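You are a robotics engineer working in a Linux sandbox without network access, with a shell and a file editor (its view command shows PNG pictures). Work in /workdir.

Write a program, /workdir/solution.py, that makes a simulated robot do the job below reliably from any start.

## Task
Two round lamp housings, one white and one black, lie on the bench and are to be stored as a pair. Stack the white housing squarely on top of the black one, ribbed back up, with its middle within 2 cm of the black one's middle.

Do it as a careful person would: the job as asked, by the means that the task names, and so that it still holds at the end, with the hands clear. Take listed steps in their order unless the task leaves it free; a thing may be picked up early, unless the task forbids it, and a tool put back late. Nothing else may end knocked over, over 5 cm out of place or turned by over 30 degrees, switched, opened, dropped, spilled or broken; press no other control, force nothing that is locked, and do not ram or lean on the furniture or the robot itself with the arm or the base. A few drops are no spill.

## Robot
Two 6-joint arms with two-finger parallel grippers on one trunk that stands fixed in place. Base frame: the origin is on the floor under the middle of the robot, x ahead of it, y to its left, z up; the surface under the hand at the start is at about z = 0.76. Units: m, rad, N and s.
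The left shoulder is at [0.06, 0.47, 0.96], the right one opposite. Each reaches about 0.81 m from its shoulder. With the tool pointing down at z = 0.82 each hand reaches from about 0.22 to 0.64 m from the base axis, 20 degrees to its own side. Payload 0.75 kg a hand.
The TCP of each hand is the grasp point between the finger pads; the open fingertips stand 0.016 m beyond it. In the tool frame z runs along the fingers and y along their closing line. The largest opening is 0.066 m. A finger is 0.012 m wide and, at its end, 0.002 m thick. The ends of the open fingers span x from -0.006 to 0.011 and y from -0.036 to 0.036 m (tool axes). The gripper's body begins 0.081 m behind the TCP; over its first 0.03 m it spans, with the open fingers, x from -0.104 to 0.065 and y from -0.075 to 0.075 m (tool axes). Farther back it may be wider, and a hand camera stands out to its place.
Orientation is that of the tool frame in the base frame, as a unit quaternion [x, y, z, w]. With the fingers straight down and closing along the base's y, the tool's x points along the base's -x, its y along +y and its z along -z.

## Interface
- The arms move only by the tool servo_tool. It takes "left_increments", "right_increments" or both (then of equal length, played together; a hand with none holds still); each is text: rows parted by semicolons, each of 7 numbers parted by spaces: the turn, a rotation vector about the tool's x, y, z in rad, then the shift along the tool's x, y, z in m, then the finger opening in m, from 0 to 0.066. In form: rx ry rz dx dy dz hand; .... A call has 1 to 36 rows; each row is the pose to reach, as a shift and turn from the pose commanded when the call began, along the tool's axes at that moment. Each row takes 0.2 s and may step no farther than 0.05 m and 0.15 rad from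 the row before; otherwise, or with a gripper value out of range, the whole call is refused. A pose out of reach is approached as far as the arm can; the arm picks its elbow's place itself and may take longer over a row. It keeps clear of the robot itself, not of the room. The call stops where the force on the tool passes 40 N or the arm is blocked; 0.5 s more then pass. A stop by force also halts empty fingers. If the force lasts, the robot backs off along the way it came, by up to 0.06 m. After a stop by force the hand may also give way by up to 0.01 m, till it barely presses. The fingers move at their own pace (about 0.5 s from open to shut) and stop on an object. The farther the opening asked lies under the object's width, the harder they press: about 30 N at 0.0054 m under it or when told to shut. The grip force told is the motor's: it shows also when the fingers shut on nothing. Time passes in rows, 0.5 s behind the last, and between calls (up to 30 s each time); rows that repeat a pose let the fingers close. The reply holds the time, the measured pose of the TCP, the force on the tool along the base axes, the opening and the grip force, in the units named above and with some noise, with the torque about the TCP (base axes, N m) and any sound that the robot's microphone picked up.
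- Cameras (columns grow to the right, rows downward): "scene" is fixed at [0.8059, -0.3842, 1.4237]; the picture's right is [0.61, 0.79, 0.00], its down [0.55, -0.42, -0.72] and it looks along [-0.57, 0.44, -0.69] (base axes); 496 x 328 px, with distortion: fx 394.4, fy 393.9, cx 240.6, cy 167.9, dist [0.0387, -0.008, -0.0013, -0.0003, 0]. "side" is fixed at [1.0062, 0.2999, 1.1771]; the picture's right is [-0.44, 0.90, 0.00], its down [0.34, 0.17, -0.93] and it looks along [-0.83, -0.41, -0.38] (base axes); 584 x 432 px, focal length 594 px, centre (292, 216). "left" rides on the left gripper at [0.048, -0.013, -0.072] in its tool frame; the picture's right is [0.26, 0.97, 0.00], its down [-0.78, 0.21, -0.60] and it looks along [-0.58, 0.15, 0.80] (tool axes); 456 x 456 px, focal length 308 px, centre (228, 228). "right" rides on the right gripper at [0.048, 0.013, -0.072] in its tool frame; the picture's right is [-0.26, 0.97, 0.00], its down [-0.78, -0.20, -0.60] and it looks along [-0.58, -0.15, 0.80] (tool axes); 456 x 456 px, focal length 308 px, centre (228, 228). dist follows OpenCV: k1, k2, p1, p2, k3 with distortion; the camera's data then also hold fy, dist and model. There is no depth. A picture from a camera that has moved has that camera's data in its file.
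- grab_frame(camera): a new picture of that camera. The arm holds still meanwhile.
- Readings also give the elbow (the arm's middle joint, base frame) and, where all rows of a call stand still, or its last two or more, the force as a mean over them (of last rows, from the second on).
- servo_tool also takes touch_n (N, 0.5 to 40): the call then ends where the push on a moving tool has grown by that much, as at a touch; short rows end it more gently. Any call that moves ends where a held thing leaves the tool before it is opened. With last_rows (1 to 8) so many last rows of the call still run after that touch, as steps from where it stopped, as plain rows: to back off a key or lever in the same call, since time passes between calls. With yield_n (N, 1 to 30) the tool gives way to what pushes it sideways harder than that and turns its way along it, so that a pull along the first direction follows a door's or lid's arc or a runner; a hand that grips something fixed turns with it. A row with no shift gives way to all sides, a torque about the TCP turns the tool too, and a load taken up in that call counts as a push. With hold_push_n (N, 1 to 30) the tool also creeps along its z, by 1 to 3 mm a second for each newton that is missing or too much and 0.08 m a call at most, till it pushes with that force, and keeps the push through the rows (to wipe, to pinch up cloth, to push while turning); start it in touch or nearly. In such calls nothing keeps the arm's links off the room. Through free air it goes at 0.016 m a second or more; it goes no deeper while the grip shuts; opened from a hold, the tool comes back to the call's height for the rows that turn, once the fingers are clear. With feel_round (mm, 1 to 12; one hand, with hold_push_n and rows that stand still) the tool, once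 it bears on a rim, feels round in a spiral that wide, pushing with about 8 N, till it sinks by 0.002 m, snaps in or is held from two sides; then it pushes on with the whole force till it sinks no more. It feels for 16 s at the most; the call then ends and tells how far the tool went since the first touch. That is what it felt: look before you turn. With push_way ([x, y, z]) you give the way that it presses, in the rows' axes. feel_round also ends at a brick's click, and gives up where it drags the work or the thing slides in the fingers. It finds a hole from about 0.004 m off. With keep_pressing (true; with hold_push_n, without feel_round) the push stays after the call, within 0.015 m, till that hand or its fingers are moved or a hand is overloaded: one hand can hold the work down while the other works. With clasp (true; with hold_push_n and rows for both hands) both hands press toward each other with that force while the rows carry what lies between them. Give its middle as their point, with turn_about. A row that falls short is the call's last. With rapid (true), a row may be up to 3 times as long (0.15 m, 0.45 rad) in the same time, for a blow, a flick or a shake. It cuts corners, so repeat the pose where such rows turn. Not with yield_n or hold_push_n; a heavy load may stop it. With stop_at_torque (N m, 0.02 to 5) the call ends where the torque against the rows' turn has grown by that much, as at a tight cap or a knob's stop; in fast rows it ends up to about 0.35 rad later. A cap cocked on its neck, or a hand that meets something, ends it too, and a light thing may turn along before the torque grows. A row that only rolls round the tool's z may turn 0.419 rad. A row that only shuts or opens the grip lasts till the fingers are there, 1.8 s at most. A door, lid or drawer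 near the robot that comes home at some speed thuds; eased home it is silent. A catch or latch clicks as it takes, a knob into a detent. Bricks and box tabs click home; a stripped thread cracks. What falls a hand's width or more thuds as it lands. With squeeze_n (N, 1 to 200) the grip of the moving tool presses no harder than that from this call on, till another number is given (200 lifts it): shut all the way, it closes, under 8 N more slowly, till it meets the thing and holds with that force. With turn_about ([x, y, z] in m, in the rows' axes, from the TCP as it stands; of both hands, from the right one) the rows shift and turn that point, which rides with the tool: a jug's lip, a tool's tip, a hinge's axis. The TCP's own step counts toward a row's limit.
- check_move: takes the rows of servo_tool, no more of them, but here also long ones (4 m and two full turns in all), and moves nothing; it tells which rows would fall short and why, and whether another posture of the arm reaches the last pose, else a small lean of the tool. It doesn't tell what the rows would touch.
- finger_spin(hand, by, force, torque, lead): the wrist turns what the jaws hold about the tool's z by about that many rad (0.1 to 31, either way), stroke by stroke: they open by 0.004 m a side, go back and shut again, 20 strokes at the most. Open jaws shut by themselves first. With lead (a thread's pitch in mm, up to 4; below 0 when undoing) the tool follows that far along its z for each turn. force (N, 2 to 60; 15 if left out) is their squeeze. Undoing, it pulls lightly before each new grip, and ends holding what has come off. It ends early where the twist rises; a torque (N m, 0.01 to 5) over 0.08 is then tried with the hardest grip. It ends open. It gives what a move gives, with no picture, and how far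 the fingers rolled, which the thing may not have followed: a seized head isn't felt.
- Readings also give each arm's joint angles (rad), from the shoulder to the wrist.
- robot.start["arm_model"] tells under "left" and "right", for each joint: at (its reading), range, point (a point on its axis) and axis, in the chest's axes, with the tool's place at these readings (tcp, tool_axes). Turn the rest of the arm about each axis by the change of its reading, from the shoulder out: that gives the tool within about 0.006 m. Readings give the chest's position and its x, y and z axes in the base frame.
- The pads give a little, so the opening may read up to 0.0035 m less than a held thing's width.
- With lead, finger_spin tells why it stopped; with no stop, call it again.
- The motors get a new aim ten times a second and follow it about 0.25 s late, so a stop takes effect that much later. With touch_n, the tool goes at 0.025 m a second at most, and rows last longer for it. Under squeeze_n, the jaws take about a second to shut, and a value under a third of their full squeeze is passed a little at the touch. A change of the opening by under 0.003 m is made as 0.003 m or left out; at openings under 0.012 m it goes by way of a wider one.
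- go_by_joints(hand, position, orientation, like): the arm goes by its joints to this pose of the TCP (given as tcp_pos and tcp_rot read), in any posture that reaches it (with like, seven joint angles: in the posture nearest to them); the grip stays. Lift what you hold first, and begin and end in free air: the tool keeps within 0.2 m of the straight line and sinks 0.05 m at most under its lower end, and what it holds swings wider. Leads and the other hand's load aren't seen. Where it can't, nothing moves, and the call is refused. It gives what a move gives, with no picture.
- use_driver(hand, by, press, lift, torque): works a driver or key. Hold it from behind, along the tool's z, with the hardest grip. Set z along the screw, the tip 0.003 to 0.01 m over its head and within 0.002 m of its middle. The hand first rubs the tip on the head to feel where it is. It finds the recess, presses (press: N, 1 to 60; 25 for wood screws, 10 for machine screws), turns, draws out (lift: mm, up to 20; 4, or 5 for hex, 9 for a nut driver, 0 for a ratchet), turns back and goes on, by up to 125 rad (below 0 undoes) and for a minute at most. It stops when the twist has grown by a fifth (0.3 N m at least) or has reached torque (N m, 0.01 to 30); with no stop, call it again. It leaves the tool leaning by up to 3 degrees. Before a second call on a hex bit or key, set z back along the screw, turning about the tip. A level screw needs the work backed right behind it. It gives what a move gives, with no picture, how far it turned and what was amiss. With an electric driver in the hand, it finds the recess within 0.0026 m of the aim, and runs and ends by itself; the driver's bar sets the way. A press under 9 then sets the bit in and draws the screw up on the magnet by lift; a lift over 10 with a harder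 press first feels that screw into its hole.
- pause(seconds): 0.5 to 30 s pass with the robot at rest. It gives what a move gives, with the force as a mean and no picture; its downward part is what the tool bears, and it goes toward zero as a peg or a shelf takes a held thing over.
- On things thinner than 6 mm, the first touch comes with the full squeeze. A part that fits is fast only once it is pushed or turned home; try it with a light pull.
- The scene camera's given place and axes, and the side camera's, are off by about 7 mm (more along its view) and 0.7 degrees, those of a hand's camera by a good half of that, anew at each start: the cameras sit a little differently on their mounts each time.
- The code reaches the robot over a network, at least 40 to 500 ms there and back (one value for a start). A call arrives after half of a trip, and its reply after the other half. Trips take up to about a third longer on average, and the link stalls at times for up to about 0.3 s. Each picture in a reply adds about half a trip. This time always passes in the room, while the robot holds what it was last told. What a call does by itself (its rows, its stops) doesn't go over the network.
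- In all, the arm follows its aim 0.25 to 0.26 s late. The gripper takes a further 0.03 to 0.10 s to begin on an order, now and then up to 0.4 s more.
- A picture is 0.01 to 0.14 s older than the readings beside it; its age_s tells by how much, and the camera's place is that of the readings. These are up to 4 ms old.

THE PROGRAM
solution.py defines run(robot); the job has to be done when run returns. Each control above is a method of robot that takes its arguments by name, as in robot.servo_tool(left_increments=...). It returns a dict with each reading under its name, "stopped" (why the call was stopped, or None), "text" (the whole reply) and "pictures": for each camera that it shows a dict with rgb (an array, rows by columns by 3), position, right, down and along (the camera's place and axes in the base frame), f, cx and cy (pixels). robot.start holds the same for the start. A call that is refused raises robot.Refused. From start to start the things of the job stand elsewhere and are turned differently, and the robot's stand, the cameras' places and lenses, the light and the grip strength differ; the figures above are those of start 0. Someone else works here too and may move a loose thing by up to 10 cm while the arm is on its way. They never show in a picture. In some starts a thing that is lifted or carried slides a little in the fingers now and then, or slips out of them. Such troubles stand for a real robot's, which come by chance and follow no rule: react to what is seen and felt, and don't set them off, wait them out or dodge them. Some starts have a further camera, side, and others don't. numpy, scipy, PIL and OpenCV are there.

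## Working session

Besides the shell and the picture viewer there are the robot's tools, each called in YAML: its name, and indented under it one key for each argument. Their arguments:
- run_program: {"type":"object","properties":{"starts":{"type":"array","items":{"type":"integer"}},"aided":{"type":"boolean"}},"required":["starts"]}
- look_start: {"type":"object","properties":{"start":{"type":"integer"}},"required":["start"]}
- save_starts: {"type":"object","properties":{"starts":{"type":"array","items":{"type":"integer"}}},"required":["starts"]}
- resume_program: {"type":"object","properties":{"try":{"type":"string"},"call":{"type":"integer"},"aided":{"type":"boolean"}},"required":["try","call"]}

Start 0 reads:
time: 0.0
left_tcp_pos: [0.3256, 0.1393, 1.0031]
left_tcp_rot: [0.001, 1.0, 0.004, -0.004]
left_ft_force: [0.2, 0.9, 0.8]
left_ft_torque: [0.01, -0.04, 0.03]
left_width: 0.0659
left_grasp_force: 0.0
left_joint angles: [0.894, 0.237, 0.0, 1.449, 0.002, 1.468, 0.892]
left_elbow: [0.1409, 0.3699, 1.2381]
right_tcp_pos: [0.3231, -0.1439, 1.0117]
right_tcp_rot: [0.0, 1.0, -0.005, -0.003]
right_ft_force: [-0.3, -0.3, 0.0]
right_ft_torque: [0.01, -0.08, 0.02]
right_width: 0.0659
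right_grasp_force: 0.1
right_joint angles: [0.892, 0.216, 0.0, 1.45, -0.002, 1.485, 0.892]
right_elbow: [0.137, -0.3749, 1.2401]
chest position: [0.0001, -0.0001, 0.9601]
chest axes: [[1.0, -0.0002, 0.0], [0.0002, 1.0, 0.0], [0.0, 0.0, 1.0]]
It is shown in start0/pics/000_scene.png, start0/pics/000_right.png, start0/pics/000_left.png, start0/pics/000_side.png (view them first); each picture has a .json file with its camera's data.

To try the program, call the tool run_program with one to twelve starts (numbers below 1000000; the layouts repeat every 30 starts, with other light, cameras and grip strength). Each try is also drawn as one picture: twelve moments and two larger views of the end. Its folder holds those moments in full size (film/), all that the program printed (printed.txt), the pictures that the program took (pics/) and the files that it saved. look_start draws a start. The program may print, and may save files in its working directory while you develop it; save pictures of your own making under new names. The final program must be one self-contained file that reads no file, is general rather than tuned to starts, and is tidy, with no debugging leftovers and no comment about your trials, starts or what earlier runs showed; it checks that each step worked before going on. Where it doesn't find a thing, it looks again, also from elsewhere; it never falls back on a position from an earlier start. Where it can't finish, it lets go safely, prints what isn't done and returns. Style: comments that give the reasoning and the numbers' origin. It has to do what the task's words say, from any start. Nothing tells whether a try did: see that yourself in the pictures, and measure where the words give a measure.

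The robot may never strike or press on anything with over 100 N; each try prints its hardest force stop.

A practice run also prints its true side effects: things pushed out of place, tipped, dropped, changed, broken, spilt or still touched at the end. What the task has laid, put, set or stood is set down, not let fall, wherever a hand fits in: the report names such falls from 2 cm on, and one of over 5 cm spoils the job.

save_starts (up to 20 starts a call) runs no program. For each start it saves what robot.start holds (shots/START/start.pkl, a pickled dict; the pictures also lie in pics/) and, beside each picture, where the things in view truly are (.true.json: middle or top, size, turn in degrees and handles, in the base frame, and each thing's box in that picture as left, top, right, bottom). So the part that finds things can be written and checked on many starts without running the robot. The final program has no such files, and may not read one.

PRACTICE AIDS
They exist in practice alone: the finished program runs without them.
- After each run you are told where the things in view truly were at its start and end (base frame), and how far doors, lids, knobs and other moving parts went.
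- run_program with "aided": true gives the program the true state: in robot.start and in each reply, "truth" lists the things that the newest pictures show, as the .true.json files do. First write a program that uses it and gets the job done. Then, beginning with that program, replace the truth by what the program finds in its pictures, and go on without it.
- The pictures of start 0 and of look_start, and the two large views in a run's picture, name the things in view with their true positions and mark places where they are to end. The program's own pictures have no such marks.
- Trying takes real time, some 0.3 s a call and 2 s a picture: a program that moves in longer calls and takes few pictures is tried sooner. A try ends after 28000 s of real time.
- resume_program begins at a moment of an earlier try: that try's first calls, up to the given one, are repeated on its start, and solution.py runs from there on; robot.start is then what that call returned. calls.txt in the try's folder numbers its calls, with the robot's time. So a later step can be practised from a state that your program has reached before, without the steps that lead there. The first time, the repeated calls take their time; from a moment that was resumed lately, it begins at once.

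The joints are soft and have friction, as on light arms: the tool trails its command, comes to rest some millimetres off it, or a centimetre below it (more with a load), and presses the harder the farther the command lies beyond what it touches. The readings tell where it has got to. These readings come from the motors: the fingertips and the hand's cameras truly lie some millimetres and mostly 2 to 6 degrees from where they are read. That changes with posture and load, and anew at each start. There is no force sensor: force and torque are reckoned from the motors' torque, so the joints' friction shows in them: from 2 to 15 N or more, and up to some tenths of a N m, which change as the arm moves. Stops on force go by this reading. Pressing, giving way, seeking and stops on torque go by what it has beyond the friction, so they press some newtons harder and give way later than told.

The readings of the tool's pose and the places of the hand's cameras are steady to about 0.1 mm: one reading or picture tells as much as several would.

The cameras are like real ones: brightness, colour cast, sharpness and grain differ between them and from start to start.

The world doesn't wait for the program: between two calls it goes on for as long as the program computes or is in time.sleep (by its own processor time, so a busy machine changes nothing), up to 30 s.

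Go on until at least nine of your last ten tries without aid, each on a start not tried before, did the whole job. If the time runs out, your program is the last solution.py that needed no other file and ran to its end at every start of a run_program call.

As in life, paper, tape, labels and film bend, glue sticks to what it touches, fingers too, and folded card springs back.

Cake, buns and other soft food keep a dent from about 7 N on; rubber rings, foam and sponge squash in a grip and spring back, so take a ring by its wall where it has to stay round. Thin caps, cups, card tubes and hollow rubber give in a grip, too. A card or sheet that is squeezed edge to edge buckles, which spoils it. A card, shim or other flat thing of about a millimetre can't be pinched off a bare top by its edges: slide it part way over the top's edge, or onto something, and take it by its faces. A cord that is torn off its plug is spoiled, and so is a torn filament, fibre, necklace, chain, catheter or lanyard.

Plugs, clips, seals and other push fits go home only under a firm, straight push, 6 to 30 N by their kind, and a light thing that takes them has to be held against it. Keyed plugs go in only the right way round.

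```bash
cd /workdir && ls -laR . | head -60 && for f in start0/pics/*.json; do echo $f; cat $f; echo; done
```

```text
.:
total 16
drwxr-xr-x  4 agent agent 4096 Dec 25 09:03 .
drwxr-xr-x 22 root  root  4096 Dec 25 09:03 ..
drwxr-xr-x  2 agent agent 4096 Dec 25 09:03 pics
drwxr-xr-x  3 agent agent 4096 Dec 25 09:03 start0

./pics:
total 8
drwxr-xr-x 2 agent agent 4096 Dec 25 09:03 .
drwxr-xr-x 4 agent agent 4096 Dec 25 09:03 ..

./start0:
total 12
drwxr-xr-x 3 agent agent 4096 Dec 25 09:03 .
drwxr-xr-x 4 agent agent 4096 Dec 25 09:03 ..
drwxr-xr-x 2 agent agent 4096 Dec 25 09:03 pics

./start0/pics:
total 1120
drwxr-xr-x 2 agent agent   4096 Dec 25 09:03 .
drwxr-xr-x 3 agent agent   4096 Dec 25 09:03 ..
-rw-r--r-- 1 agent agent    198 Jan  1  1970 000_left.json
-rw-r--r-- 1 agent agent 253878 Jan  1  1970 000_left.png
-rw-r--r-- 1 agent agent    197 Jan  1  1970 000_right.json
-rw-r--r-- 1 agent agent 279846 Jan  1  1970 000_right.png
-rw-r--r-- 1 agent agent    276 Jan  1  1970 000_scene.json
-rw-r--r-- 1 agent agent 237110 Jan  1  1970 000_scene.png
-rw-r--r-- 1 agent agent    196 Jan  1  1970 000_side.json
-rw-r--r-- 1 agent agent 344460 Jan  1  1970 000_side.png
start0/pics/000_left.json
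{"position": [0.2785, 0.1262, 1.0761], "right": [-0.2555, 0.9668, 0.0101], "down": [0.7804, 0.2001, 0.5923], "along": [0.5707, 0.1592, -0.8056], "f": 308.0, "cx": 228.0, "cy": 228.0, "age_s": 0.044}
start0/pics/000_right.json
{"position": [0.2739, -0.131, 1.0841], "right": [0.2547, 0.967, -0.0108], "down": [0.7788, -0.1984, 0.5951], "along": [0.5733, -0.16, -0.8036], "f": 308.0, "cx": 228.0, "cy": 228.0, "age_s": 0.036}
start0/pics/000_scene.json
{"position": [0.8059, -0.3842, 1.4237], "right": [0.6098, 0.7925, 0.0], "down": [0.5498, -0.423, -0.7202], "along": [-0.5708, 0.4392, -0.6937], "f": 394.4, "cx": 240.6, "cy": 167.9, "fy": 393.9, "dist": [0.0387, -0.008, -0.0013, -0.0003, 0], "model": "radial", "age_s": 0.041}
start0/pics/000_side.json
{"position": [1.0062, 0.2999, 1.1771], "right": [-0.4436, 0.8962, 0.0], "down": [0.3374, 0.167, -0.9264], "along": [-0.8303, -0.411, -0.3765], "f": 593.5, "cx": 292.0, "cy": 216.0, "age_s": 0.028}
```

View /workdir/start0/pics/000_scene.png

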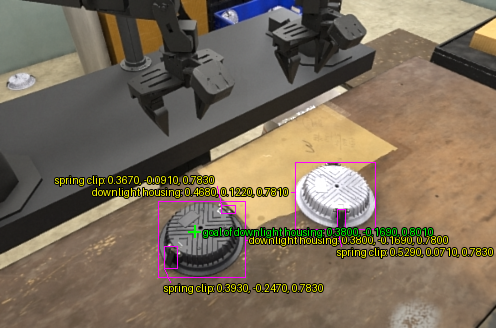

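View /workdir/start0/pics/000_side.png

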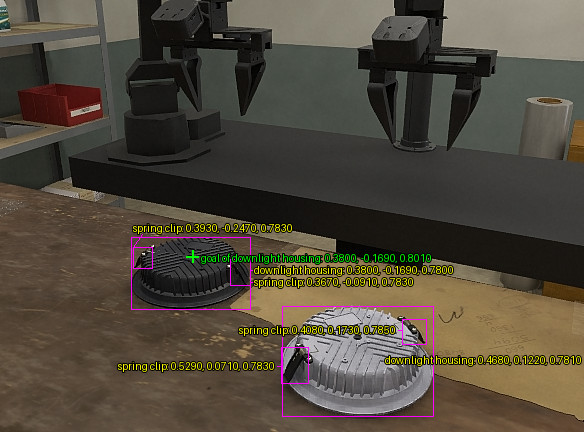

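View /workdir/start0/pics/000_left.png

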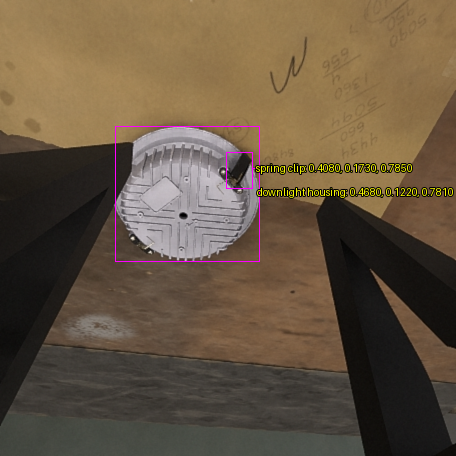

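View /workdir/start0/pics/000_right.png

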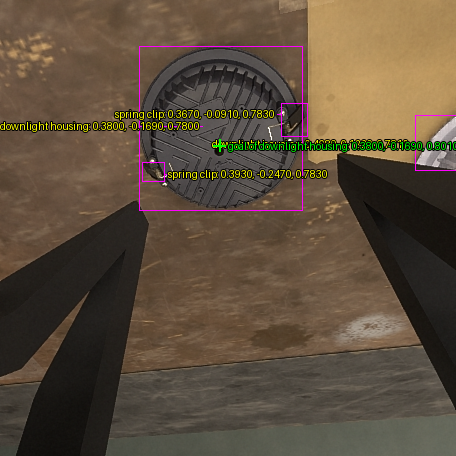

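save_starts:
  starts: [0,1,2,3,4,5,6,7,8,9,10,11,12,13,14,15,16,17,18,19]

```text
shots/0: start.pkl, pics/000_scene.true.json, pics/000_right.true.json, pics/000_left.true.json, pics/000_side.true.json
shots/1: start.pkl, pics/000_scene.true.json, pics/000_right.true.json, pics/000_left.true.json, pics/000_side.true.json
shots/2: start.pkl, pics/000_scene.true.json, pics/000_right.true.json, pics/000_left.true.json, pics/000_side.true.json
shots/3: start.pkl, pics/000_scene.true.json, pics/000_right.true.json, pics/000_left.true.json, pics/000_side.true.json
shots/4: start.pkl, pics/000_scene.true.json, pics/000_right.true.json, pics/000_left.true.json, pics/000_side.true.json
shots/5: start.pkl, pics/000_scene.true.json, pics/000_right.true.json, pics/000_left.true.json, pics/000_side.true.json
shots/6: start.pkl, pics/000_scene.true.json, pics/000_right.true.json, pics/000_left.true.json, pics/000_side.true.json
shots/7: start.pkl, pics/000_scene.true.json, pics/000_right.true.json, pics/000_left.true.json, pics/000_side.true.json
shots/8: start.pkl, pics/000_scene.true.json, pics/000_right.true.json, pics/000_left.true.json, pics/000_side.true.json
shots/9: start.pkl, pics/000_scene.true.json, pics/000_right.true.json, pics/000_left.true.json, pics/000_side.true.json
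shots/10: start.pkl, pics/000_scene.true.json, pics/000_right.true.json, pics/000_left.true.json, pics/000_side.true.json
shots/11: start.pkl, pics/000_scene.true.json, pics/000_right.true.json, pics/000_left.true.json, pics/000_side.true.json
shots/12: start.pkl, pics/000_scene.true.json, pics/000_right.true.json, pics/000_left.true.json, pics/000_side.true.json
shots/13: start.pkl, pics/000_scene.true.json, pics/000_right.true.json, pics/000_left.true.json, pics/000_side.true.json
shots/14: start.pkl, pics/000_scene.true.json, pics/000_right.true.json, pics/000_left.true.json, pics/000_side.true.json
shots/15: start.pkl, pics/000_scene.true.json, pics/000_right.true.json, pics/000_left.true.json, pics/000_side.true.json
shots/16: start.pkl, pics/000_scene.true.json, pics/000_right.true.json, pics/000_left.true.json, pics/000_side.true.json
shots/17: start.pkl, pics/000_scene.true.json, pics/000_right.true.json, pics/000_left.true.json, pics/000_side.true.json
shots/18: start.pkl, pics/000_scene.true.json, pics/000_right.true.json, pics/000_left.true.json, pics/000_side.true.json
shots/19: start.pkl, pics/000_scene.true.json, pics/000_right.true.json, pics/000_left.true.json, pics/000_side.true.json
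```

```bash
cd /workdir && nproc && free -g && python3 -c "import cv2, scipy, numpy, sys; print(sys.version, cv2.__version__, scipy.__version__, numpy.__version__)"; pip list 2>/dev/null | head -50
```

```text
2
               total        used        free      shared  buff/cache   available
Mem:               3           0           3           0           0           3
Swap:              0           0           0
3.13.15 (main, Aug  5 2026, 12:25:43) [GCC 15.3.0] 4.12.0 1.16.1 2.3.5
```

save_starts:
  starts: [20,21,22,23,24,25,26,27,28,29]

```text
shots/20: start.pkl, pics/000_scene.true.json, pics/000_right.true.json, pics/000_left.true.json, pics/000_side.true.json
shots/21: start.pkl, pics/000_scene.true.json, pics/000_right.true.json, pics/000_left.true.json, pics/000_side.true.json
shots/22: start.pkl, pics/000_scene.true.json, pics/000_right.true.json, pics/000_left.true.json, pics/000_side.true.json
shots/23: start.pkl, pics/000_scene.true.json, pics/000_right.true.json, pics/000_left.true.json, pics/000_side.true.json
shots/24: start.pkl, pics/000_scene.true.json, pics/000_right.true.json, pics/000_left.true.json, pics/000_side.true.json
shots/25: start.pkl, pics/000_scene.true.json, pics/000_right.true.json, pics/000_left.true.json, pics/000_side.true.json
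shots/26: start.pkl, pics/000_scene.true.json, pics/000_right.true.json, pics/000_left.true.json, pics/000_side.true.json
shots/27: start.pkl, pics/000_scene.true.json, pics/000_right.true.json, pics/000_left.true.json, pics/000_side.true.json
shots/28: start.pkl, pics/000_scene.true.json, pics/000_right.true.json, pics/000_left.true.json, pics/000_side.true.json
shots/29: start.pkl, pics/000_scene.true.json, pics/000_right.true.json, pics/000_left.true.json, pics/000_side.true.json
```

```bash
cd /workdir && ls shots/0 shots/0/pics && cat shots/0/pics/000_scene.true.json && python3 -c "
import pickle
d=pickle.load(open('shots/0/start.pkl','rb'))
for k,v in d.items():
    if k=='pictures':
        for c,p in v.items():
            print(c,{kk:(vv.shape if hasattr(vv,'shape') else vv) for kk,vv in p.items()})
    else: print(repr(k),v)
"
```

```text
shots/0:
pics
start.pkl

shots/0/pics:
000_left.json
000_left.png
000_left.true.json
000_right.json
000_right.png
000_right.true.json
000_scene.json
000_scene.png
000_scene.true.json
000_side.json
000_side.png
000_side.true.json
{"time_s": 0.0, "things": [{"name": "downlight housing", "centre": [0.468, 0.122, 0.781], "size": [0.172, 0.172, 0.04], "yaw": 140.0, "tilt": 1, "foot_top_z": [0.76, 0.803], "box": [295, 162, 375, 229]}, {"name": "downlight housing", "centre": [0.38, -0.169, 0.78], "size": [0.172, 0.172, 0.04], "yaw": 100.0, "tilt": 0, "foot_top_z": [0.76, 0.8], "box": [158, 201, 245, 277]}, {"name": "spring clip", "centre": [0.408, 0.173, 0.785], "handles": [[0.404, 0.176, 0.778]], "moves": "turns", "axis": [0.64, 0.77, -0.01], "pivot": [0.417, 0.165, 0.798], "now": -0.0, "shut_open": [0.0, 145.0]}, {"name": "spring clip", "centre": [0.367, -0.091, 0.783], "handles": [[0.366, -0.087, 0.777]], "moves": "turns", "axis":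 [0.99, 0.17, 0.0], "pivot": [0.369, -0.103, 0.797], "now": -0.0, "shut_open": [0.0, 145.0], "box": [221, 205, 235, 213]}, {"name": "spring clip", "centre": [0.393, -0.247, 0.783], "handles": [[0.394, -0.251, 0.777]], "moves": "turns", "axis": [-0.99, -0.17, 0.0], "pivot": [0.391, -0.236, 0.797], "now": -0.0, "shut_open": [0.0, 145.0], "box": [164, 246, 177, 268]}, {"name": "spring clip", "centre": [0.529, 0.071, 0.783], "handles": [[0.532, 0.068, 0.777]], "moves": "turns", "axis": [-0.64, -0.77, 0.01], "pivot": [0.52, 0.078, 0.797], "now": -0.0, "shut_open": [0.0, 145.0], "box": [337, 209, 345, 229]}]}'stopped' None
'text' time: 0.0
left_tcp_pos: [0.3256, 0.1393, 1.0031]
left_tcp_rot: [0.001, 1.0, 0.004, -0.004]
left_ft_force: [0.2, 0.9, 0.8]
left_ft_torque: [0.01, -0.04, 0.03]
left_width: 0.0659
left_grasp_force: 0.0
left_joint angles: [0.894, 0.237, 0.0, 1.449, 0.002, 1.468, 0.892]
left_elbow: [0.1409, 0.3699, 1.2381]
right_tcp_pos: [0.3231, -0.1439, 1.0117]
right_tcp_rot: [0.0, 1.0, -0.005, -0.003]
right_ft_force: [-0.3, -0.3, 0.0]
right_ft_torque: [0.01, -0.08, 0.02]
right_width: 0.0659
right_grasp_force: 0.1
right_joint angles: [0.892, 0.216, 0.0, 1.45, -0.002, 1.485, 0.892]
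right_elbow: [0.137, -0.3749, 1.2401]
chest position: [0.0001, -0.0001, 0.9601]
chest axes: [[1.0, -0.0002, 0.0], [0.0002, 1.0, 0.0], [0.0, 0.0, 1.0]]
'time' 0.0
'left_tcp_pos' [0.3256, 0.1393, 1.0031]
'left_tcp_rot' [0.001, 1.0, 0.004, -0.004]
'left_ft_force' [0.2, 0.9, 0.8]
'left_ft_torque' [0.01, -0.04, 0.03]
'left_width' 0.0659
'left_grasp_force' 0.0
'left_joint angles' [0.894, 0.237, 0.0, 1.449, 0.002, 1.468, 0.892]
'left_elbow' [0.1409, 0.3699, 1.2381]
'right_tcp_pos' [0.3231, -0.1439, 1.0117]
'right_tcp_rot' [0.0, 1.0, -0.005, -0.003]
'right_ft_force' [-0.3, -0.3, 0.0]
'right_ft_torque' [0.01, -0.08, 0.02]
'right_width' 0.0659
'right_grasp_force' 0.1
'right_joint angles' [0.892, 0.216, 0.0, 1.45, -0.002, 1.485, 0.892]
'right_elbow' [0.137, -0.3749, 1.2401]
'chest position' [0.0001, -0.0001, 0.9601]
'chest axes' [[1.0, -0.0002, 0.0], [0.0002, 1.0, 0.0], [0.0, 0.0, 1.0]]
scene {'position': (3,), 'right': (3,), 'down': (3,), 'along': (3,), 'f': 394.4, 'cx': 240.6, 'cy': 167.9, 'fy': 393.9, 'dist': (5,), 'model': 'radial', 'age_s': 0.041, 'rgb': (328, 496, 3)}
right {'position': (3,), 'right': (3,), 'down': (3,), 'along': (3,), 'f': 308.0, 'cx': 228.0, 'cy': 228.0, 'age_s': 0.036, 'rgb': (456, 456, 3)}
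left {'position': (3,), 'right': (3,), 'down': (3,), 'along': (3,), 'f': 308.0, 'cx': 228.0, 'cy': 228.0, 'age_s': 0.044, 'rgb': (456, 456, 3)}
side {'position': (3,), 'right': (3,), 'down': (3,), 'along': (3,), 'f': 593.5, 'cx': 292.0, 'cy': 216.0, 'age_s': 0.028, 'rgb': (432, 584, 3)}
'arm_model' {'left': {'at': [0.89378, 0.23771, 0.0, 1.44845, 0.00087, 1.46817, 0.89186], 'range': [[-3.05433, 3.05433], [-1.81514, 1.22173], [0.0, 0.0], [0.03491, 3.10669], [-3.05433, 3.05433], [-1.8326, 2.19911], [-3.05433, 3.05433]], 'point': [[0.06, 0.47, -0.048], [0.06, 0.47, 0.0], [0.06, 0.47, 0.0], [0.1405, 0.3698, 0.2775], [0.265, 0.215, 0.2545], [0.3272, 0.1375, 0.243], [0.3263, 0.1385, 0.1383]], 'axis': [[0.0, 0.0, -1.0], [0.7795, 0.6264, 0.0], [0.0, 0.0, 0.0], [0.7795, 0.6264, 0.0], [-0.6223, 0.7743, 0.1151], [0.7794, 0.6265, -0.0009], [0.0087, -0.0093, 0.9999]], 'slides': [False, False, False, False, False, False, False], 'tcp': [0.3255, 0.1394, 0.0433], 'tool_axes': [[-1.0, 0.001, 0.0079], [0.0011, 1.0, 0.0093], [-0.0079, 0.0093, -0.9999]]}, 'right': {'at': [0.89256, 0.21642, 0.0, 1.45019, -0.00122, 1.48562, 0.89117], 'range': [[-3.05433, 3.05433], [-1.81514, 1.22173], [0.0, 0.0], [0.03491, 3.10669], [-3.05433, 3.05433], [-1.8326, 2.19911], [-3.05433, 3.05433]], 'point': [[0.06, -0.47, -0.0481], [0.06, -0.47, 0.0], [0.06, -0.47, 0.0], [0.1369, -0.3745, 0.2802], [0.2618, -0.2195, 0.2611], [0.3242, -0.142, 0.2515], [0.3236, -0.1429, 0.1468]], 'axis': [[0.0, 0.0, 1.0], [-0.7787, 0.6274, 0.0], [0.0, 0.0, 0.0], [-0.7787, 0.6274, 0.0], [0.6245, 0.7752, -0.0956], [-0.7788, 0.6273, -0.0012], [-0.0057, -0.009, -0.9999]], 'slides': [False, False, False, False, False, False, False], 'tcp': [0.3232, -0.1438, 0.0518], 'tool_axes': [[-1.0, -0.0008, 0.0049], [-0.0009, 1.0, -0.009], [-0.0049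, -0.009, -0.9999]]}}
```

```bash
cd /workdir && mkdir -p dev && cat > dev/lay.py <<'E'
import pickle, json, glob, numpy as np
from PIL import Image
ims=[];ims2=[]
for s in range(30):
    d=pickle.load(open(f'shots/{s}/start.pkl','rb'))
    things={}
    for f in glob.glob(f'shots/{s}/pics/*.true.json'):
        for t in json.load(open(f))['things']:
            things[(t['name'],tuple(t['centre']))]=t
    print(s, list(d['pictures']), np.round(d['left_tcp_pos'],3), np.round(d['right_tcp_pos'],3), 'scene',np.round(d['pictures']['scene']['position'],2), d['pictures']['scene']['rgb'].shape)
    for k,t in things.items():
        if t['name']!='spring clip': print('    ',t['name'],t['centre'],t.get('size'),t.get('yaw'),t.get('tilt'),t.get('foot_top_z'))
    im=Image.fromarray(d['pictures']['scene']['rgb']).resize((400,265)); ims.append(im)
W=Image.new('RGB',(400*5,265*6))
for i,im in enumerate(ims): W.paste(im,(400*(i%5),265*(i//5)))
W.save('dev/scenes.png')
E
python3 dev/lay.py
```

```text
0 ['scene', 'right', 'left', 'side'] [0.326 0.139 1.003] [ 0.323 -0.144  1.012] scene [ 0.81 -0.38  1.42] (328, 496, 3)
     downlight housing [0.468, 0.122, 0.781] [0.172, 0.172, 0.04] 140.0 1 [0.76, 0.803]
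     downlight housing [0.38, -0.169, 0.78] [0.172, 0.172, 0.04] 100.0 0 [0.76, 0.8]
1 ['scene', 'right', 'left', 'side'] [0.324 0.144 1.041] [ 0.282 -0.067  1.071] scene [ 0.78 -0.22  1.54] (328, 496, 3)
     downlight housing [0.518, 0.172, 0.781] [0.172, 0.172, 0.04] 140.0 1 [0.76, 0.803]
     downlight housing [0.352, -0.109, 0.78] [0.172, 0.172, 0.04] 3.0 0 [0.76, 0.8]
2 ['scene', 'right', 'left', 'side'] [0.372 0.295 1.056] [ 0.29  -0.013  1.066] scene [ 0.77 -0.43  1.44] (328, 496, 3)
     downlight housing [0.468, 0.422, 0.781] [0.172, 0.172, 0.04] 140.0 1 [0.76, 0.803]
     downlight housing [0.367, -0.106, 0.78] [0.172, 0.172, 0.04] 95.0 0 [0.76, 0.8]
3 ['scene', 'right', 'left', 'side'] [0.472 0.352 0.975] [ 0.339 -0.1    0.998] scene [0.82 0.61 1.37] (328, 496, 3)
     downlight housing [0.518, 0.222, 0.781] [0.172, 0.172, 0.04] 140.0 1 [0.76, 0.803]
     downlight housing [0.464, -0.082, 0.78] [0.172, 0.172, 0.04] -59.0 0 [0.76, 0.8]
4 ['scene', 'right', 'left', 'side'] [0.398 0.129 0.951] [ 0.324 -0.144  1.039] scene [ 0.73 -0.58  1.41] (328, 496, 3)
     downlight housing [0.518, 0.172, 0.781] [0.172, 0.172, 0.04] 140.0 1 [0.76, 0.803]
     downlight housing [0.465, -0.178, 0.78] [0.172, 0.172, 0.04] -47.0 0 [0.76, 0.8]
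5 ['scene', 'right', 'left', 'side'] [0.36  0.213 1.011] [ 0.335 -0.113  0.989] scene [ 0.9  -0.28  1.35] (328, 496, 3)
     downlight housing [0.468, 0.172, 0.781] [0.172, 0.172, 0.04] 140.0 1 [0.76, 0.803]
     downlight housing [0.322, -0.139, 0.78] [0.172, 0.172, 0.04] -82.0 0 [0.76, 0.8]
6 ['scene', 'right', 'left', 'side'] [0.343 0.333 1.042] [ 0.288 -0.032  1.054] scene [0.9  0.09 1.54] (328, 496, 3)
     downlight housing [0.468, 0.322, 0.781] [0.172, 0.172, 0.04] 140.0 1 [0.76, 0.803]
     downlight housing [0.399, -0.067, 0.78] [0.172, 0.172, 0.04] 74.0 0 [0.76, 0.8]
7 ['scene', 'right', 'left', 'side'] [0.325 0.716 0.966] [ 0.329 -0.129  1.05 ] scene [1.3  0.11 1.43] (328, 496, 3)
     downlight housing [0.568, 0.172, 0.781] [0.172, 0.172, 0.04] 140.0 1 [0.76, 0.803]
     downlight housing [0.472, -0.17, 0.78] [0.172, 0.172, 0.04] 39.0 0 [0.76, 0.8]
8 ['scene', 'right', 'left', 'side'] [0.42  0.309 1.041] [ 0.351 -0.047  0.984] scene [ 1.29 -0.26  1.5 ] (328, 496, 3)
     downlight housing [0.468, 0.322, 0.781] [0.172, 0.172, 0.04] 140.0 1 [0.76, 0.803]
     downlight housing [0.37, -0.048, 0.78] [0.172, 0.172, 0.04] -118.0 0 [0.76, 0.8]
9 ['scene', 'right', 'left', 'side'] [0.335 0.114 1.034] [ 0.379 -0.176  0.982] scene [0.76 0.41 1.46] (328, 496, 3)
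     downlight housing [0.468, 0.172, 0.781] [0.172, 0.172, 0.04] 140.0 1 [0.76, 0.803]
     downlight housing [0.347, -0.154, 0.78] [0.172, 0.172, 0.04] -71.0 0 [0.76, 0.8]
10 ['scene', 'right', 'left', 'side'] [0.362 0.328 1.014] [ 0.29  -0.015  1.071] scene [ 0.91 -0.31  1.4 ] (328, 496, 3)
     downlight housing [0.518, 0.372, 0.781] [0.172, 0.172, 0.04] 140.0 1 [0.76, 0.803]
     downlight housing [0.352, -0.061, 0.78] [0.172, 0.172, 0.04] -156.0 0 [0.76, 0.8]
11 ['scene', 'right', 'left', 'side'] [0.329 0.132 1.053] [ 0.367 -0.201  1.019] scene [ 0.61 -0.45  1.59] (328, 496, 3)
     downlight housing [0.518, 0.172, 0.781] [0.172, 0.172, 0.04] 140.0 1 [0.76, 0.803]
     downlight housing [0.458, -0.191, 0.78] [0.172, 0.172, 0.04] -145.0 0 [0.76, 0.8]
12 ['scene', 'right', 'left', 'side'] [0.316 0.73  1.052] [ 0.324 -0.144  1.055] scene [1.03 0.35 1.67] (328, 496, 3)
     downlight housing [0.518, 0.172, 0.781] [0.172, 0.172, 0.04] 140.0 1 [0.76, 0.803]
     downlight housing [0.451, -0.13, 0.78] [0.172, 0.172, 0.04] -77.0 0 [0.76, 0.8]
13 ['scene', 'right', 'left', 'side'] [0.298 0.746 1.058] [ 0.329 -0.131  1.051] scene [1.09 0.45 1.62] (328, 496, 3)
     downlight housing [0.568, 0.222, 0.781] [0.172, 0.172, 0.04] 140.0 1 [0.76, 0.803]
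     downlight housing [0.446, -0.106, 0.78] [0.172, 0.172, 0.04] 98.0 0 [0.76, 0.8]
14 ['scene', 'right', 'left', 'side'] [0.325 0.142 1.041] [ 0.374 -0.189  1.02 ] scene [ 0.64 -0.57  1.34] (328, 496, 3)
     downlight housing [0.468, 0.172, 0.781] [0.172, 0.172, 0.04] 140.0 1 [0.76, 0.803]
     downlight housing [0.314, -0.169, 0.78] [0.172, 0.172, 0.04] -92.0 0 [0.76, 0.8]
15 ['scene', 'right', 'left', 'side'] [0.368 0.198 1.019] [ 0.33  -0.128  1.057] scene [ 0.76 -0.31  1.53] (328, 496, 3)
     downlight housing [0.518, 0.172, 0.781] [0.172, 0.172, 0.04] 140.0 1 [0.76, 0.803]
     downlight housing [0.367, -0.169, 0.78] [0.172, 0.172, 0.04] 89.0 0 [0.76, 0.8]
16 ['scene', 'right', 'left', 'side'] [0.345 0.323 1.068] [ 0.289 -0.011  1.002] scene [ 0.78 -0.33  1.58] (328, 496, 3)
     downlight housing [0.468, 0.422, 0.781] [0.172, 0.172, 0.04] 140.0 1 [0.76, 0.803]
     downlight housing [0.364, -0.166, 0.78] [0.172, 0.172, 0.04] -145.0 0 [0.76, 0.8]
17 ['scene', 'right', 'left', 'side'] [0.347 0.438 1.033] [0.288 0.029 0.95 ] scene [0.7  0.61 1.62] (328, 496, 3)
     downlight housing [0.468, 0.422, 0.781] [0.172, 0.172, 0.04] 140.0 1 [0.76, 0.803]
     downlight housing [0.331, -0.067, 0.78] [0.172, 0.172, 0.04] 179.0 0 [0.76, 0.8]
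18 ['scene', 'right', 'left', 'side'] [0.339 0.246 1.073] [ 0.35  -0.049  1.017] scene [0.38 0.84 1.32] (328, 496, 3)
     downlight housing [0.468, 0.322, 0.781] [0.172, 0.172, 0.04] 140.0 1 [0.76, 0.803]
     downlight housing [0.404, -0.082, 0.78] [0.172, 0.172, 0.04] 14.0 0 [0.76, 0.8]
19 ['scene', 'right', 'left', 'side'] [0.348 0.232 1.065] [ 0.279 -0.08   1.076] scene [ 0.95 -0.16  1.39] (328, 496, 3)
     downlight housing [0.468, 0.222, 0.781] [0.172, 0.172, 0.04] 140.0 1 [0.76, 0.803]
     downlight housing [0.412, -0.098, 0.78] [0.172, 0.172, 0.04] -177.0 0 [0.76, 0.8]
20 ['scene', 'right', 'left', 'side'] [0.315 0.162 1.054] [ 0.382 -0.17   0.978] scene [ 0.42 -0.89  1.64] (328, 496, 3)
     downlight housing [0.568, 0.222, 0.781] [0.172, 0.172, 0.04] 140.0 1 [0.76, 0.803]
     downlight housing [0.437, -0.167, 0.78] [0.172, 0.172, 0.04] 120.0 0 [0.76, 0.8]
21 ['scene', 'right', 'left', 'side'] [0.325 0.141 1.044] [ 0.276 -0.087  1.08 ] scene [0.93 0.03 1.54] (328, 496, 3)
     downlight housing [0.518, 0.172, 0.781] [0.172, 0.172, 0.04] 140.0 1 [0.76, 0.803]
     downlight housing [0.452, -0.157, 0.78] [0.172, 0.172, 0.04] 17.0 0 [0.76, 0.8]
22 ['scene', 'right', 'left', 'side'] [0.315 0.162 1.07 ] [ 0.321 -0.149  1.037] scene [ 1.03 -0.32  1.37] (328, 496, 3)
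     downlight housing [0.568, 0.172, 0.781] [0.172, 0.172, 0.04] 140.0 1 [0.76, 0.803]
     downlight housing [0.433, -0.193, 0.78] [0.172, 0.172, 0.04] 138.0 0 [0.76, 0.8]
23 ['scene', 'right', 'left', 'side'] [0.308 0.176 1.072] [ 0.336 -0.111  0.988] scene [ 0.83 -0.52  1.34] (328, 496, 3)
     downlight housing [0.518, 0.172, 0.781] [0.172, 0.172, 0.04] 140.0 1 [0.76, 0.803]
     downlight housing [0.469, -0.138, 0.78] [0.172, 0.172, 0.04] -67.0 0 [0.76, 0.8]
24 ['scene', 'right', 'left', 'side'] [0.329 0.259 1.059] [ 0.277 -0.084  1.064] scene [ 0.82 -0.18  1.5 ] (328, 496, 3)
     downlight housing [0.468, 0.222, 0.781] [0.172, 0.172, 0.04] 140.0 1 [0.76, 0.803]
     downlight housing [0.401, -0.054, 0.781] [0.172, 0.172, 0.04] -65.0 0 [0.76, 0.801]
25 ['scene', 'right', 'left', 'side'] [0.274 0.094 1.067] [ 0.397 -0.197  0.99 ] scene [ 0.69 -0.49  1.48] (328, 496, 3)
     downlight housing [0.468, 0.122, 0.781] [0.172, 0.172, 0.04] 140.0 1 [0.76, 0.803]
     downlight housing [0.369, -0.191, 0.78] [0.172, 0.172, 0.04] -32.0 0 [0.76, 0.8]
26 ['scene', 'right', 'left', 'side'] [0.38  0.173 0.994] [ 0.278 -0.08   1.045] scene [ 0.72 -0.49  1.42] (328, 496, 3)
     downlight housing [0.518, 0.172, 0.781] [0.172, 0.172, 0.04] 140.0 1 [0.76, 0.803]
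     downlight housing [0.456, -0.131, 0.78] [0.172, 0.172, 0.04] 14.0 0 [0.76, 0.8]
27 ['scene', 'right', 'left', 'side'] [0.333 0.12  1.048] [ 0.324 -0.144  1.013] scene [0.72 0.42 1.55] (328, 496, 3)
     downlight housing [0.518, 0.172, 0.781] [0.172, 0.172, 0.04] 140.0 1 [0.76, 0.803]
     downlight housing [0.465, -0.154, 0.78] [0.172, 0.172, 0.04] 129.0 0 [0.76, 0.8]
28 ['scene', 'right', 'left', 'side'] [0.322 0.147 1.006] [ 0.313 -0.166  1.063] scene [0.72 0.57 1.38] (328, 496, 3)
     downlight housing [0.518, 0.172, 0.781] [0.172, 0.172, 0.04] 140.0 1 [0.76, 0.803]
     downlight housing [0.411, -0.229, 0.78] [0.172, 0.172, 0.04] -18.0 0 [0.76, 0.8]
29 ['scene', 'right', 'left', 'side'] [0.406 0.293 1.   ] [ 0.343 -0.087  1.032] scene [ 0.77 -0.2   1.58] (328, 496, 3)
     downlight housing [0.518, 0.272, 0.781] [0.172, 0.172, 0.04] 140.0 1 [0.76, 0.803]
     downlight housing [0.392, -0.111, 0.78] [0.172, 0.172, 0.04] 78.0 0 [0.76, 0.8]
```

View /workdir/dev/scenes.png

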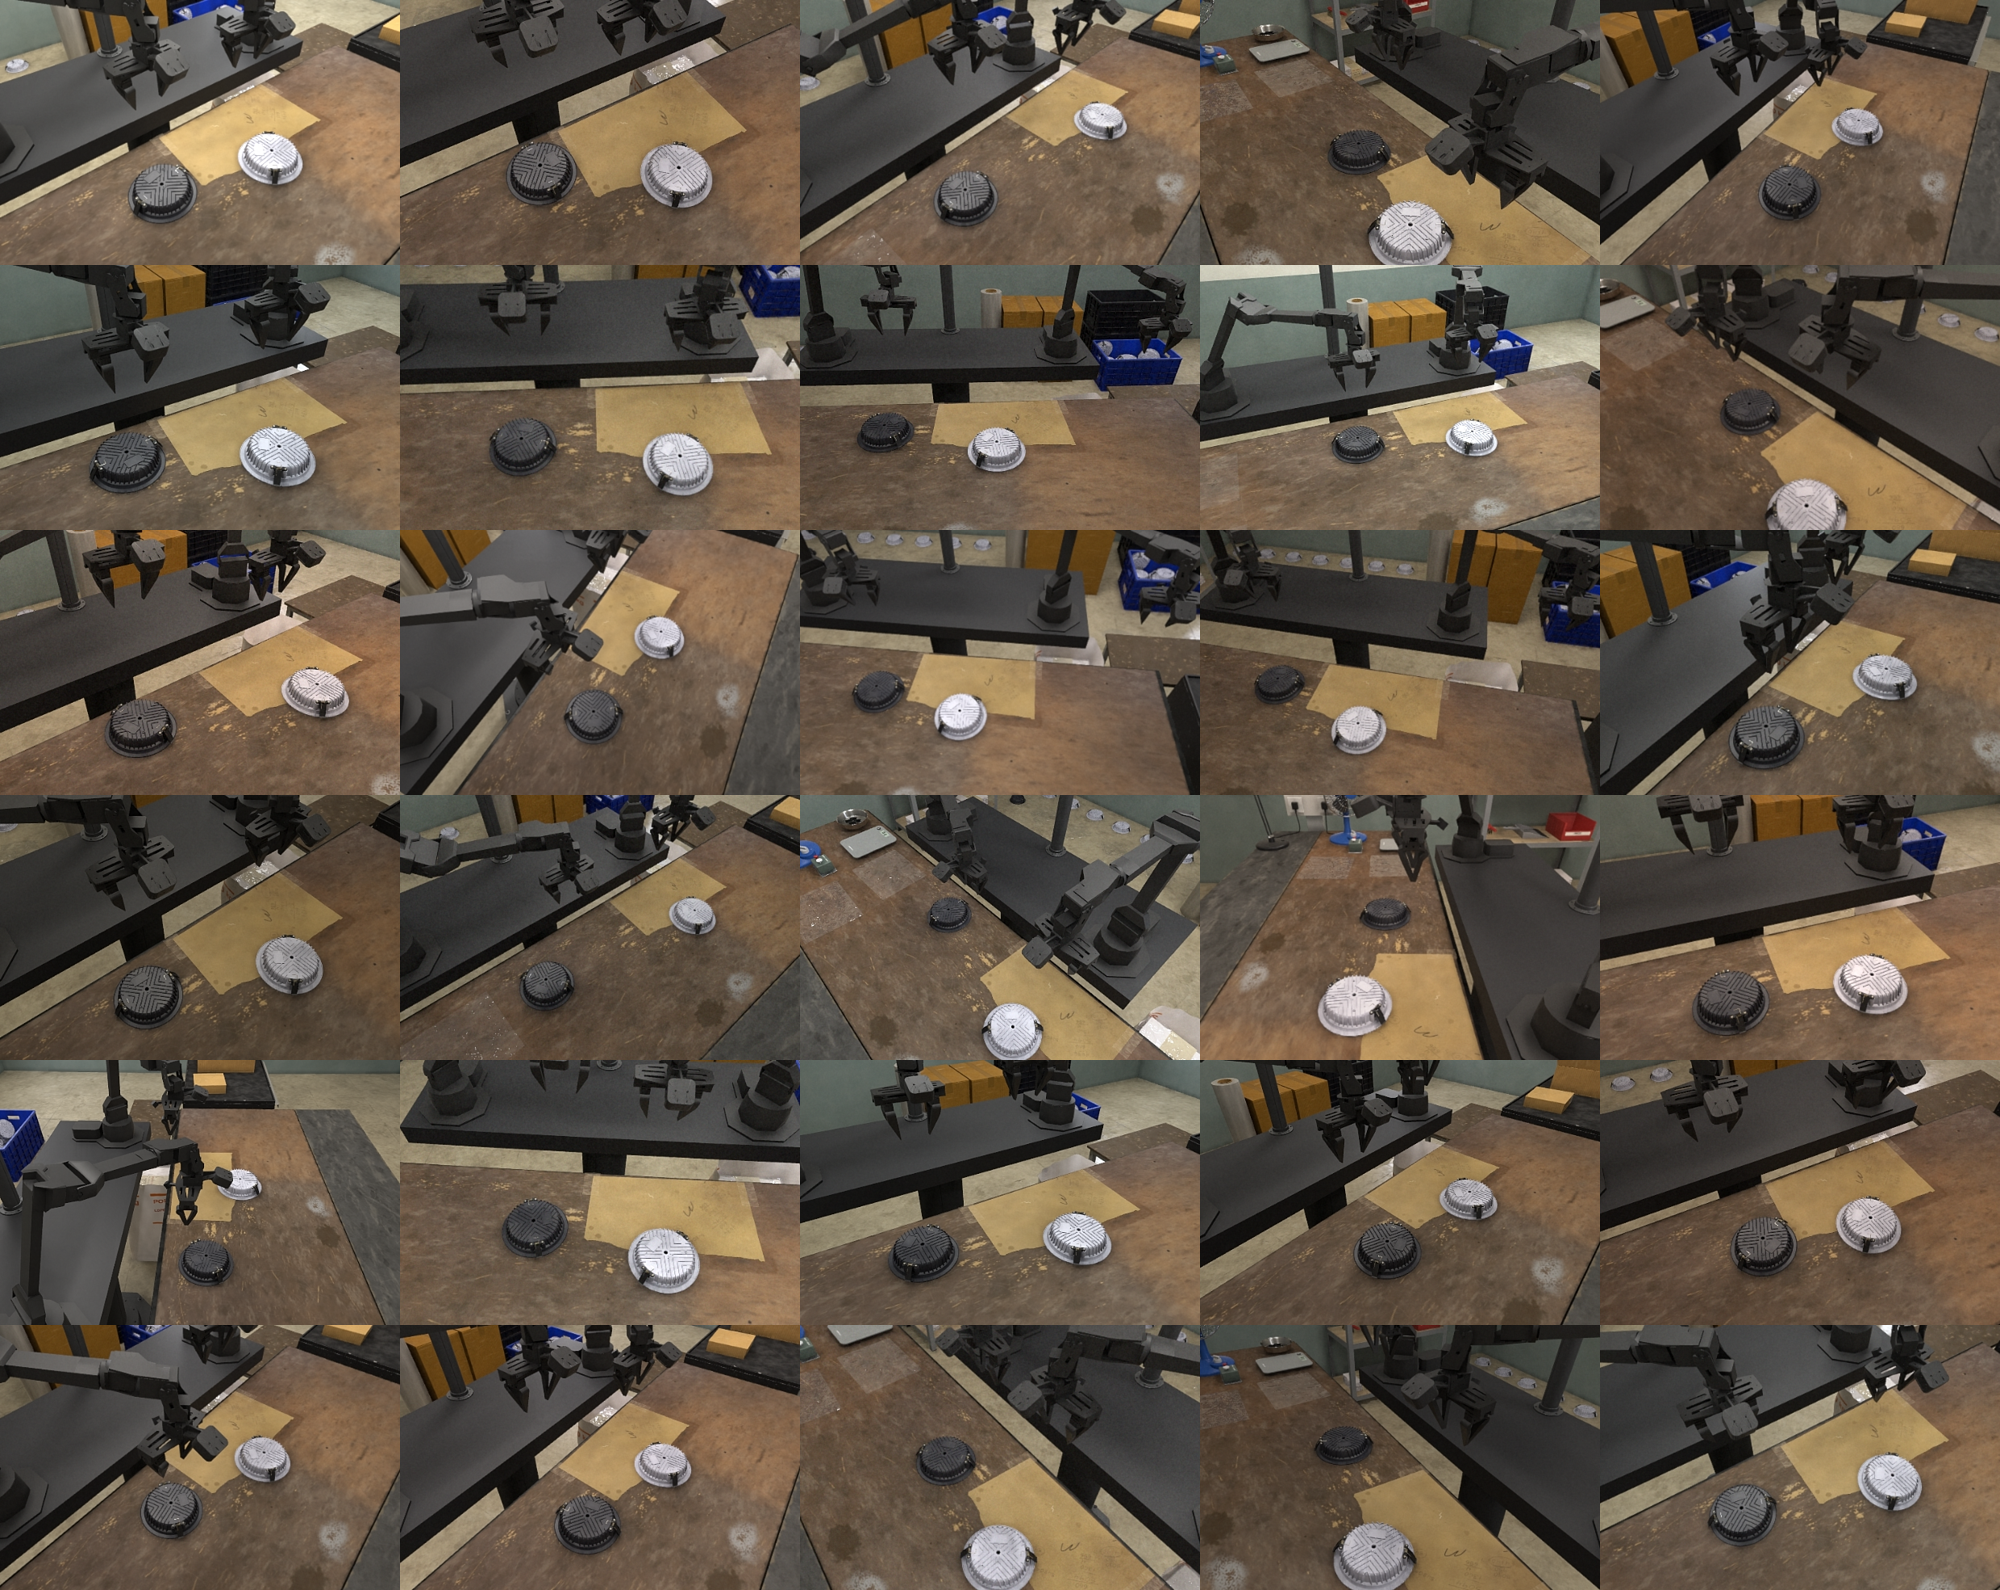

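```bash
cd /workdir && cat > dev/zoom.py <<'E'
import pickle, json, glob, numpy as np
from PIL import Image
tiles=[]
for s,cam in [(0,'side'),(1,'side'),(3,'side'),(5,'side'),(9,'side'),(14,'side'),(18,'side'),(23,'side'),(0,'left'),(4,'left'),(26,'left'),(3,'left')]:
    d=pickle.load(open(f'shots/{s}/start.pkl','rb'))
    T=json.load(open(f'shots/{s}/pics/000_{cam}.true.json'))['things']
    t=[t for t in T if t['name']=='downlight housing' and t['yaw']==140 and 'box' in t]
    if not t: print('no',s,cam); continue
    l,tp,r,b=t[0]['box']; c=((l+r)/2,(tp+b)/2); h=max(r-l,b-tp)/2*1.15
    im=Image.fromarray(d['pictures'][cam]['rgb']).crop((int(c[0]-h),int(c[1]-h),int(c[0]+h),int(c[1]+h))).resize((500,500),Image.LANCZOS)
    tiles.append(im)
W=Image.new('RGB',(2000,1500))
for i,im in enumerate(tiles): W.paste(im,(500*(i%4),500*(i//4)))
W.save('dev/zoom.png')
E
python3 dev/zoom.py
```

```text
(no output)
```

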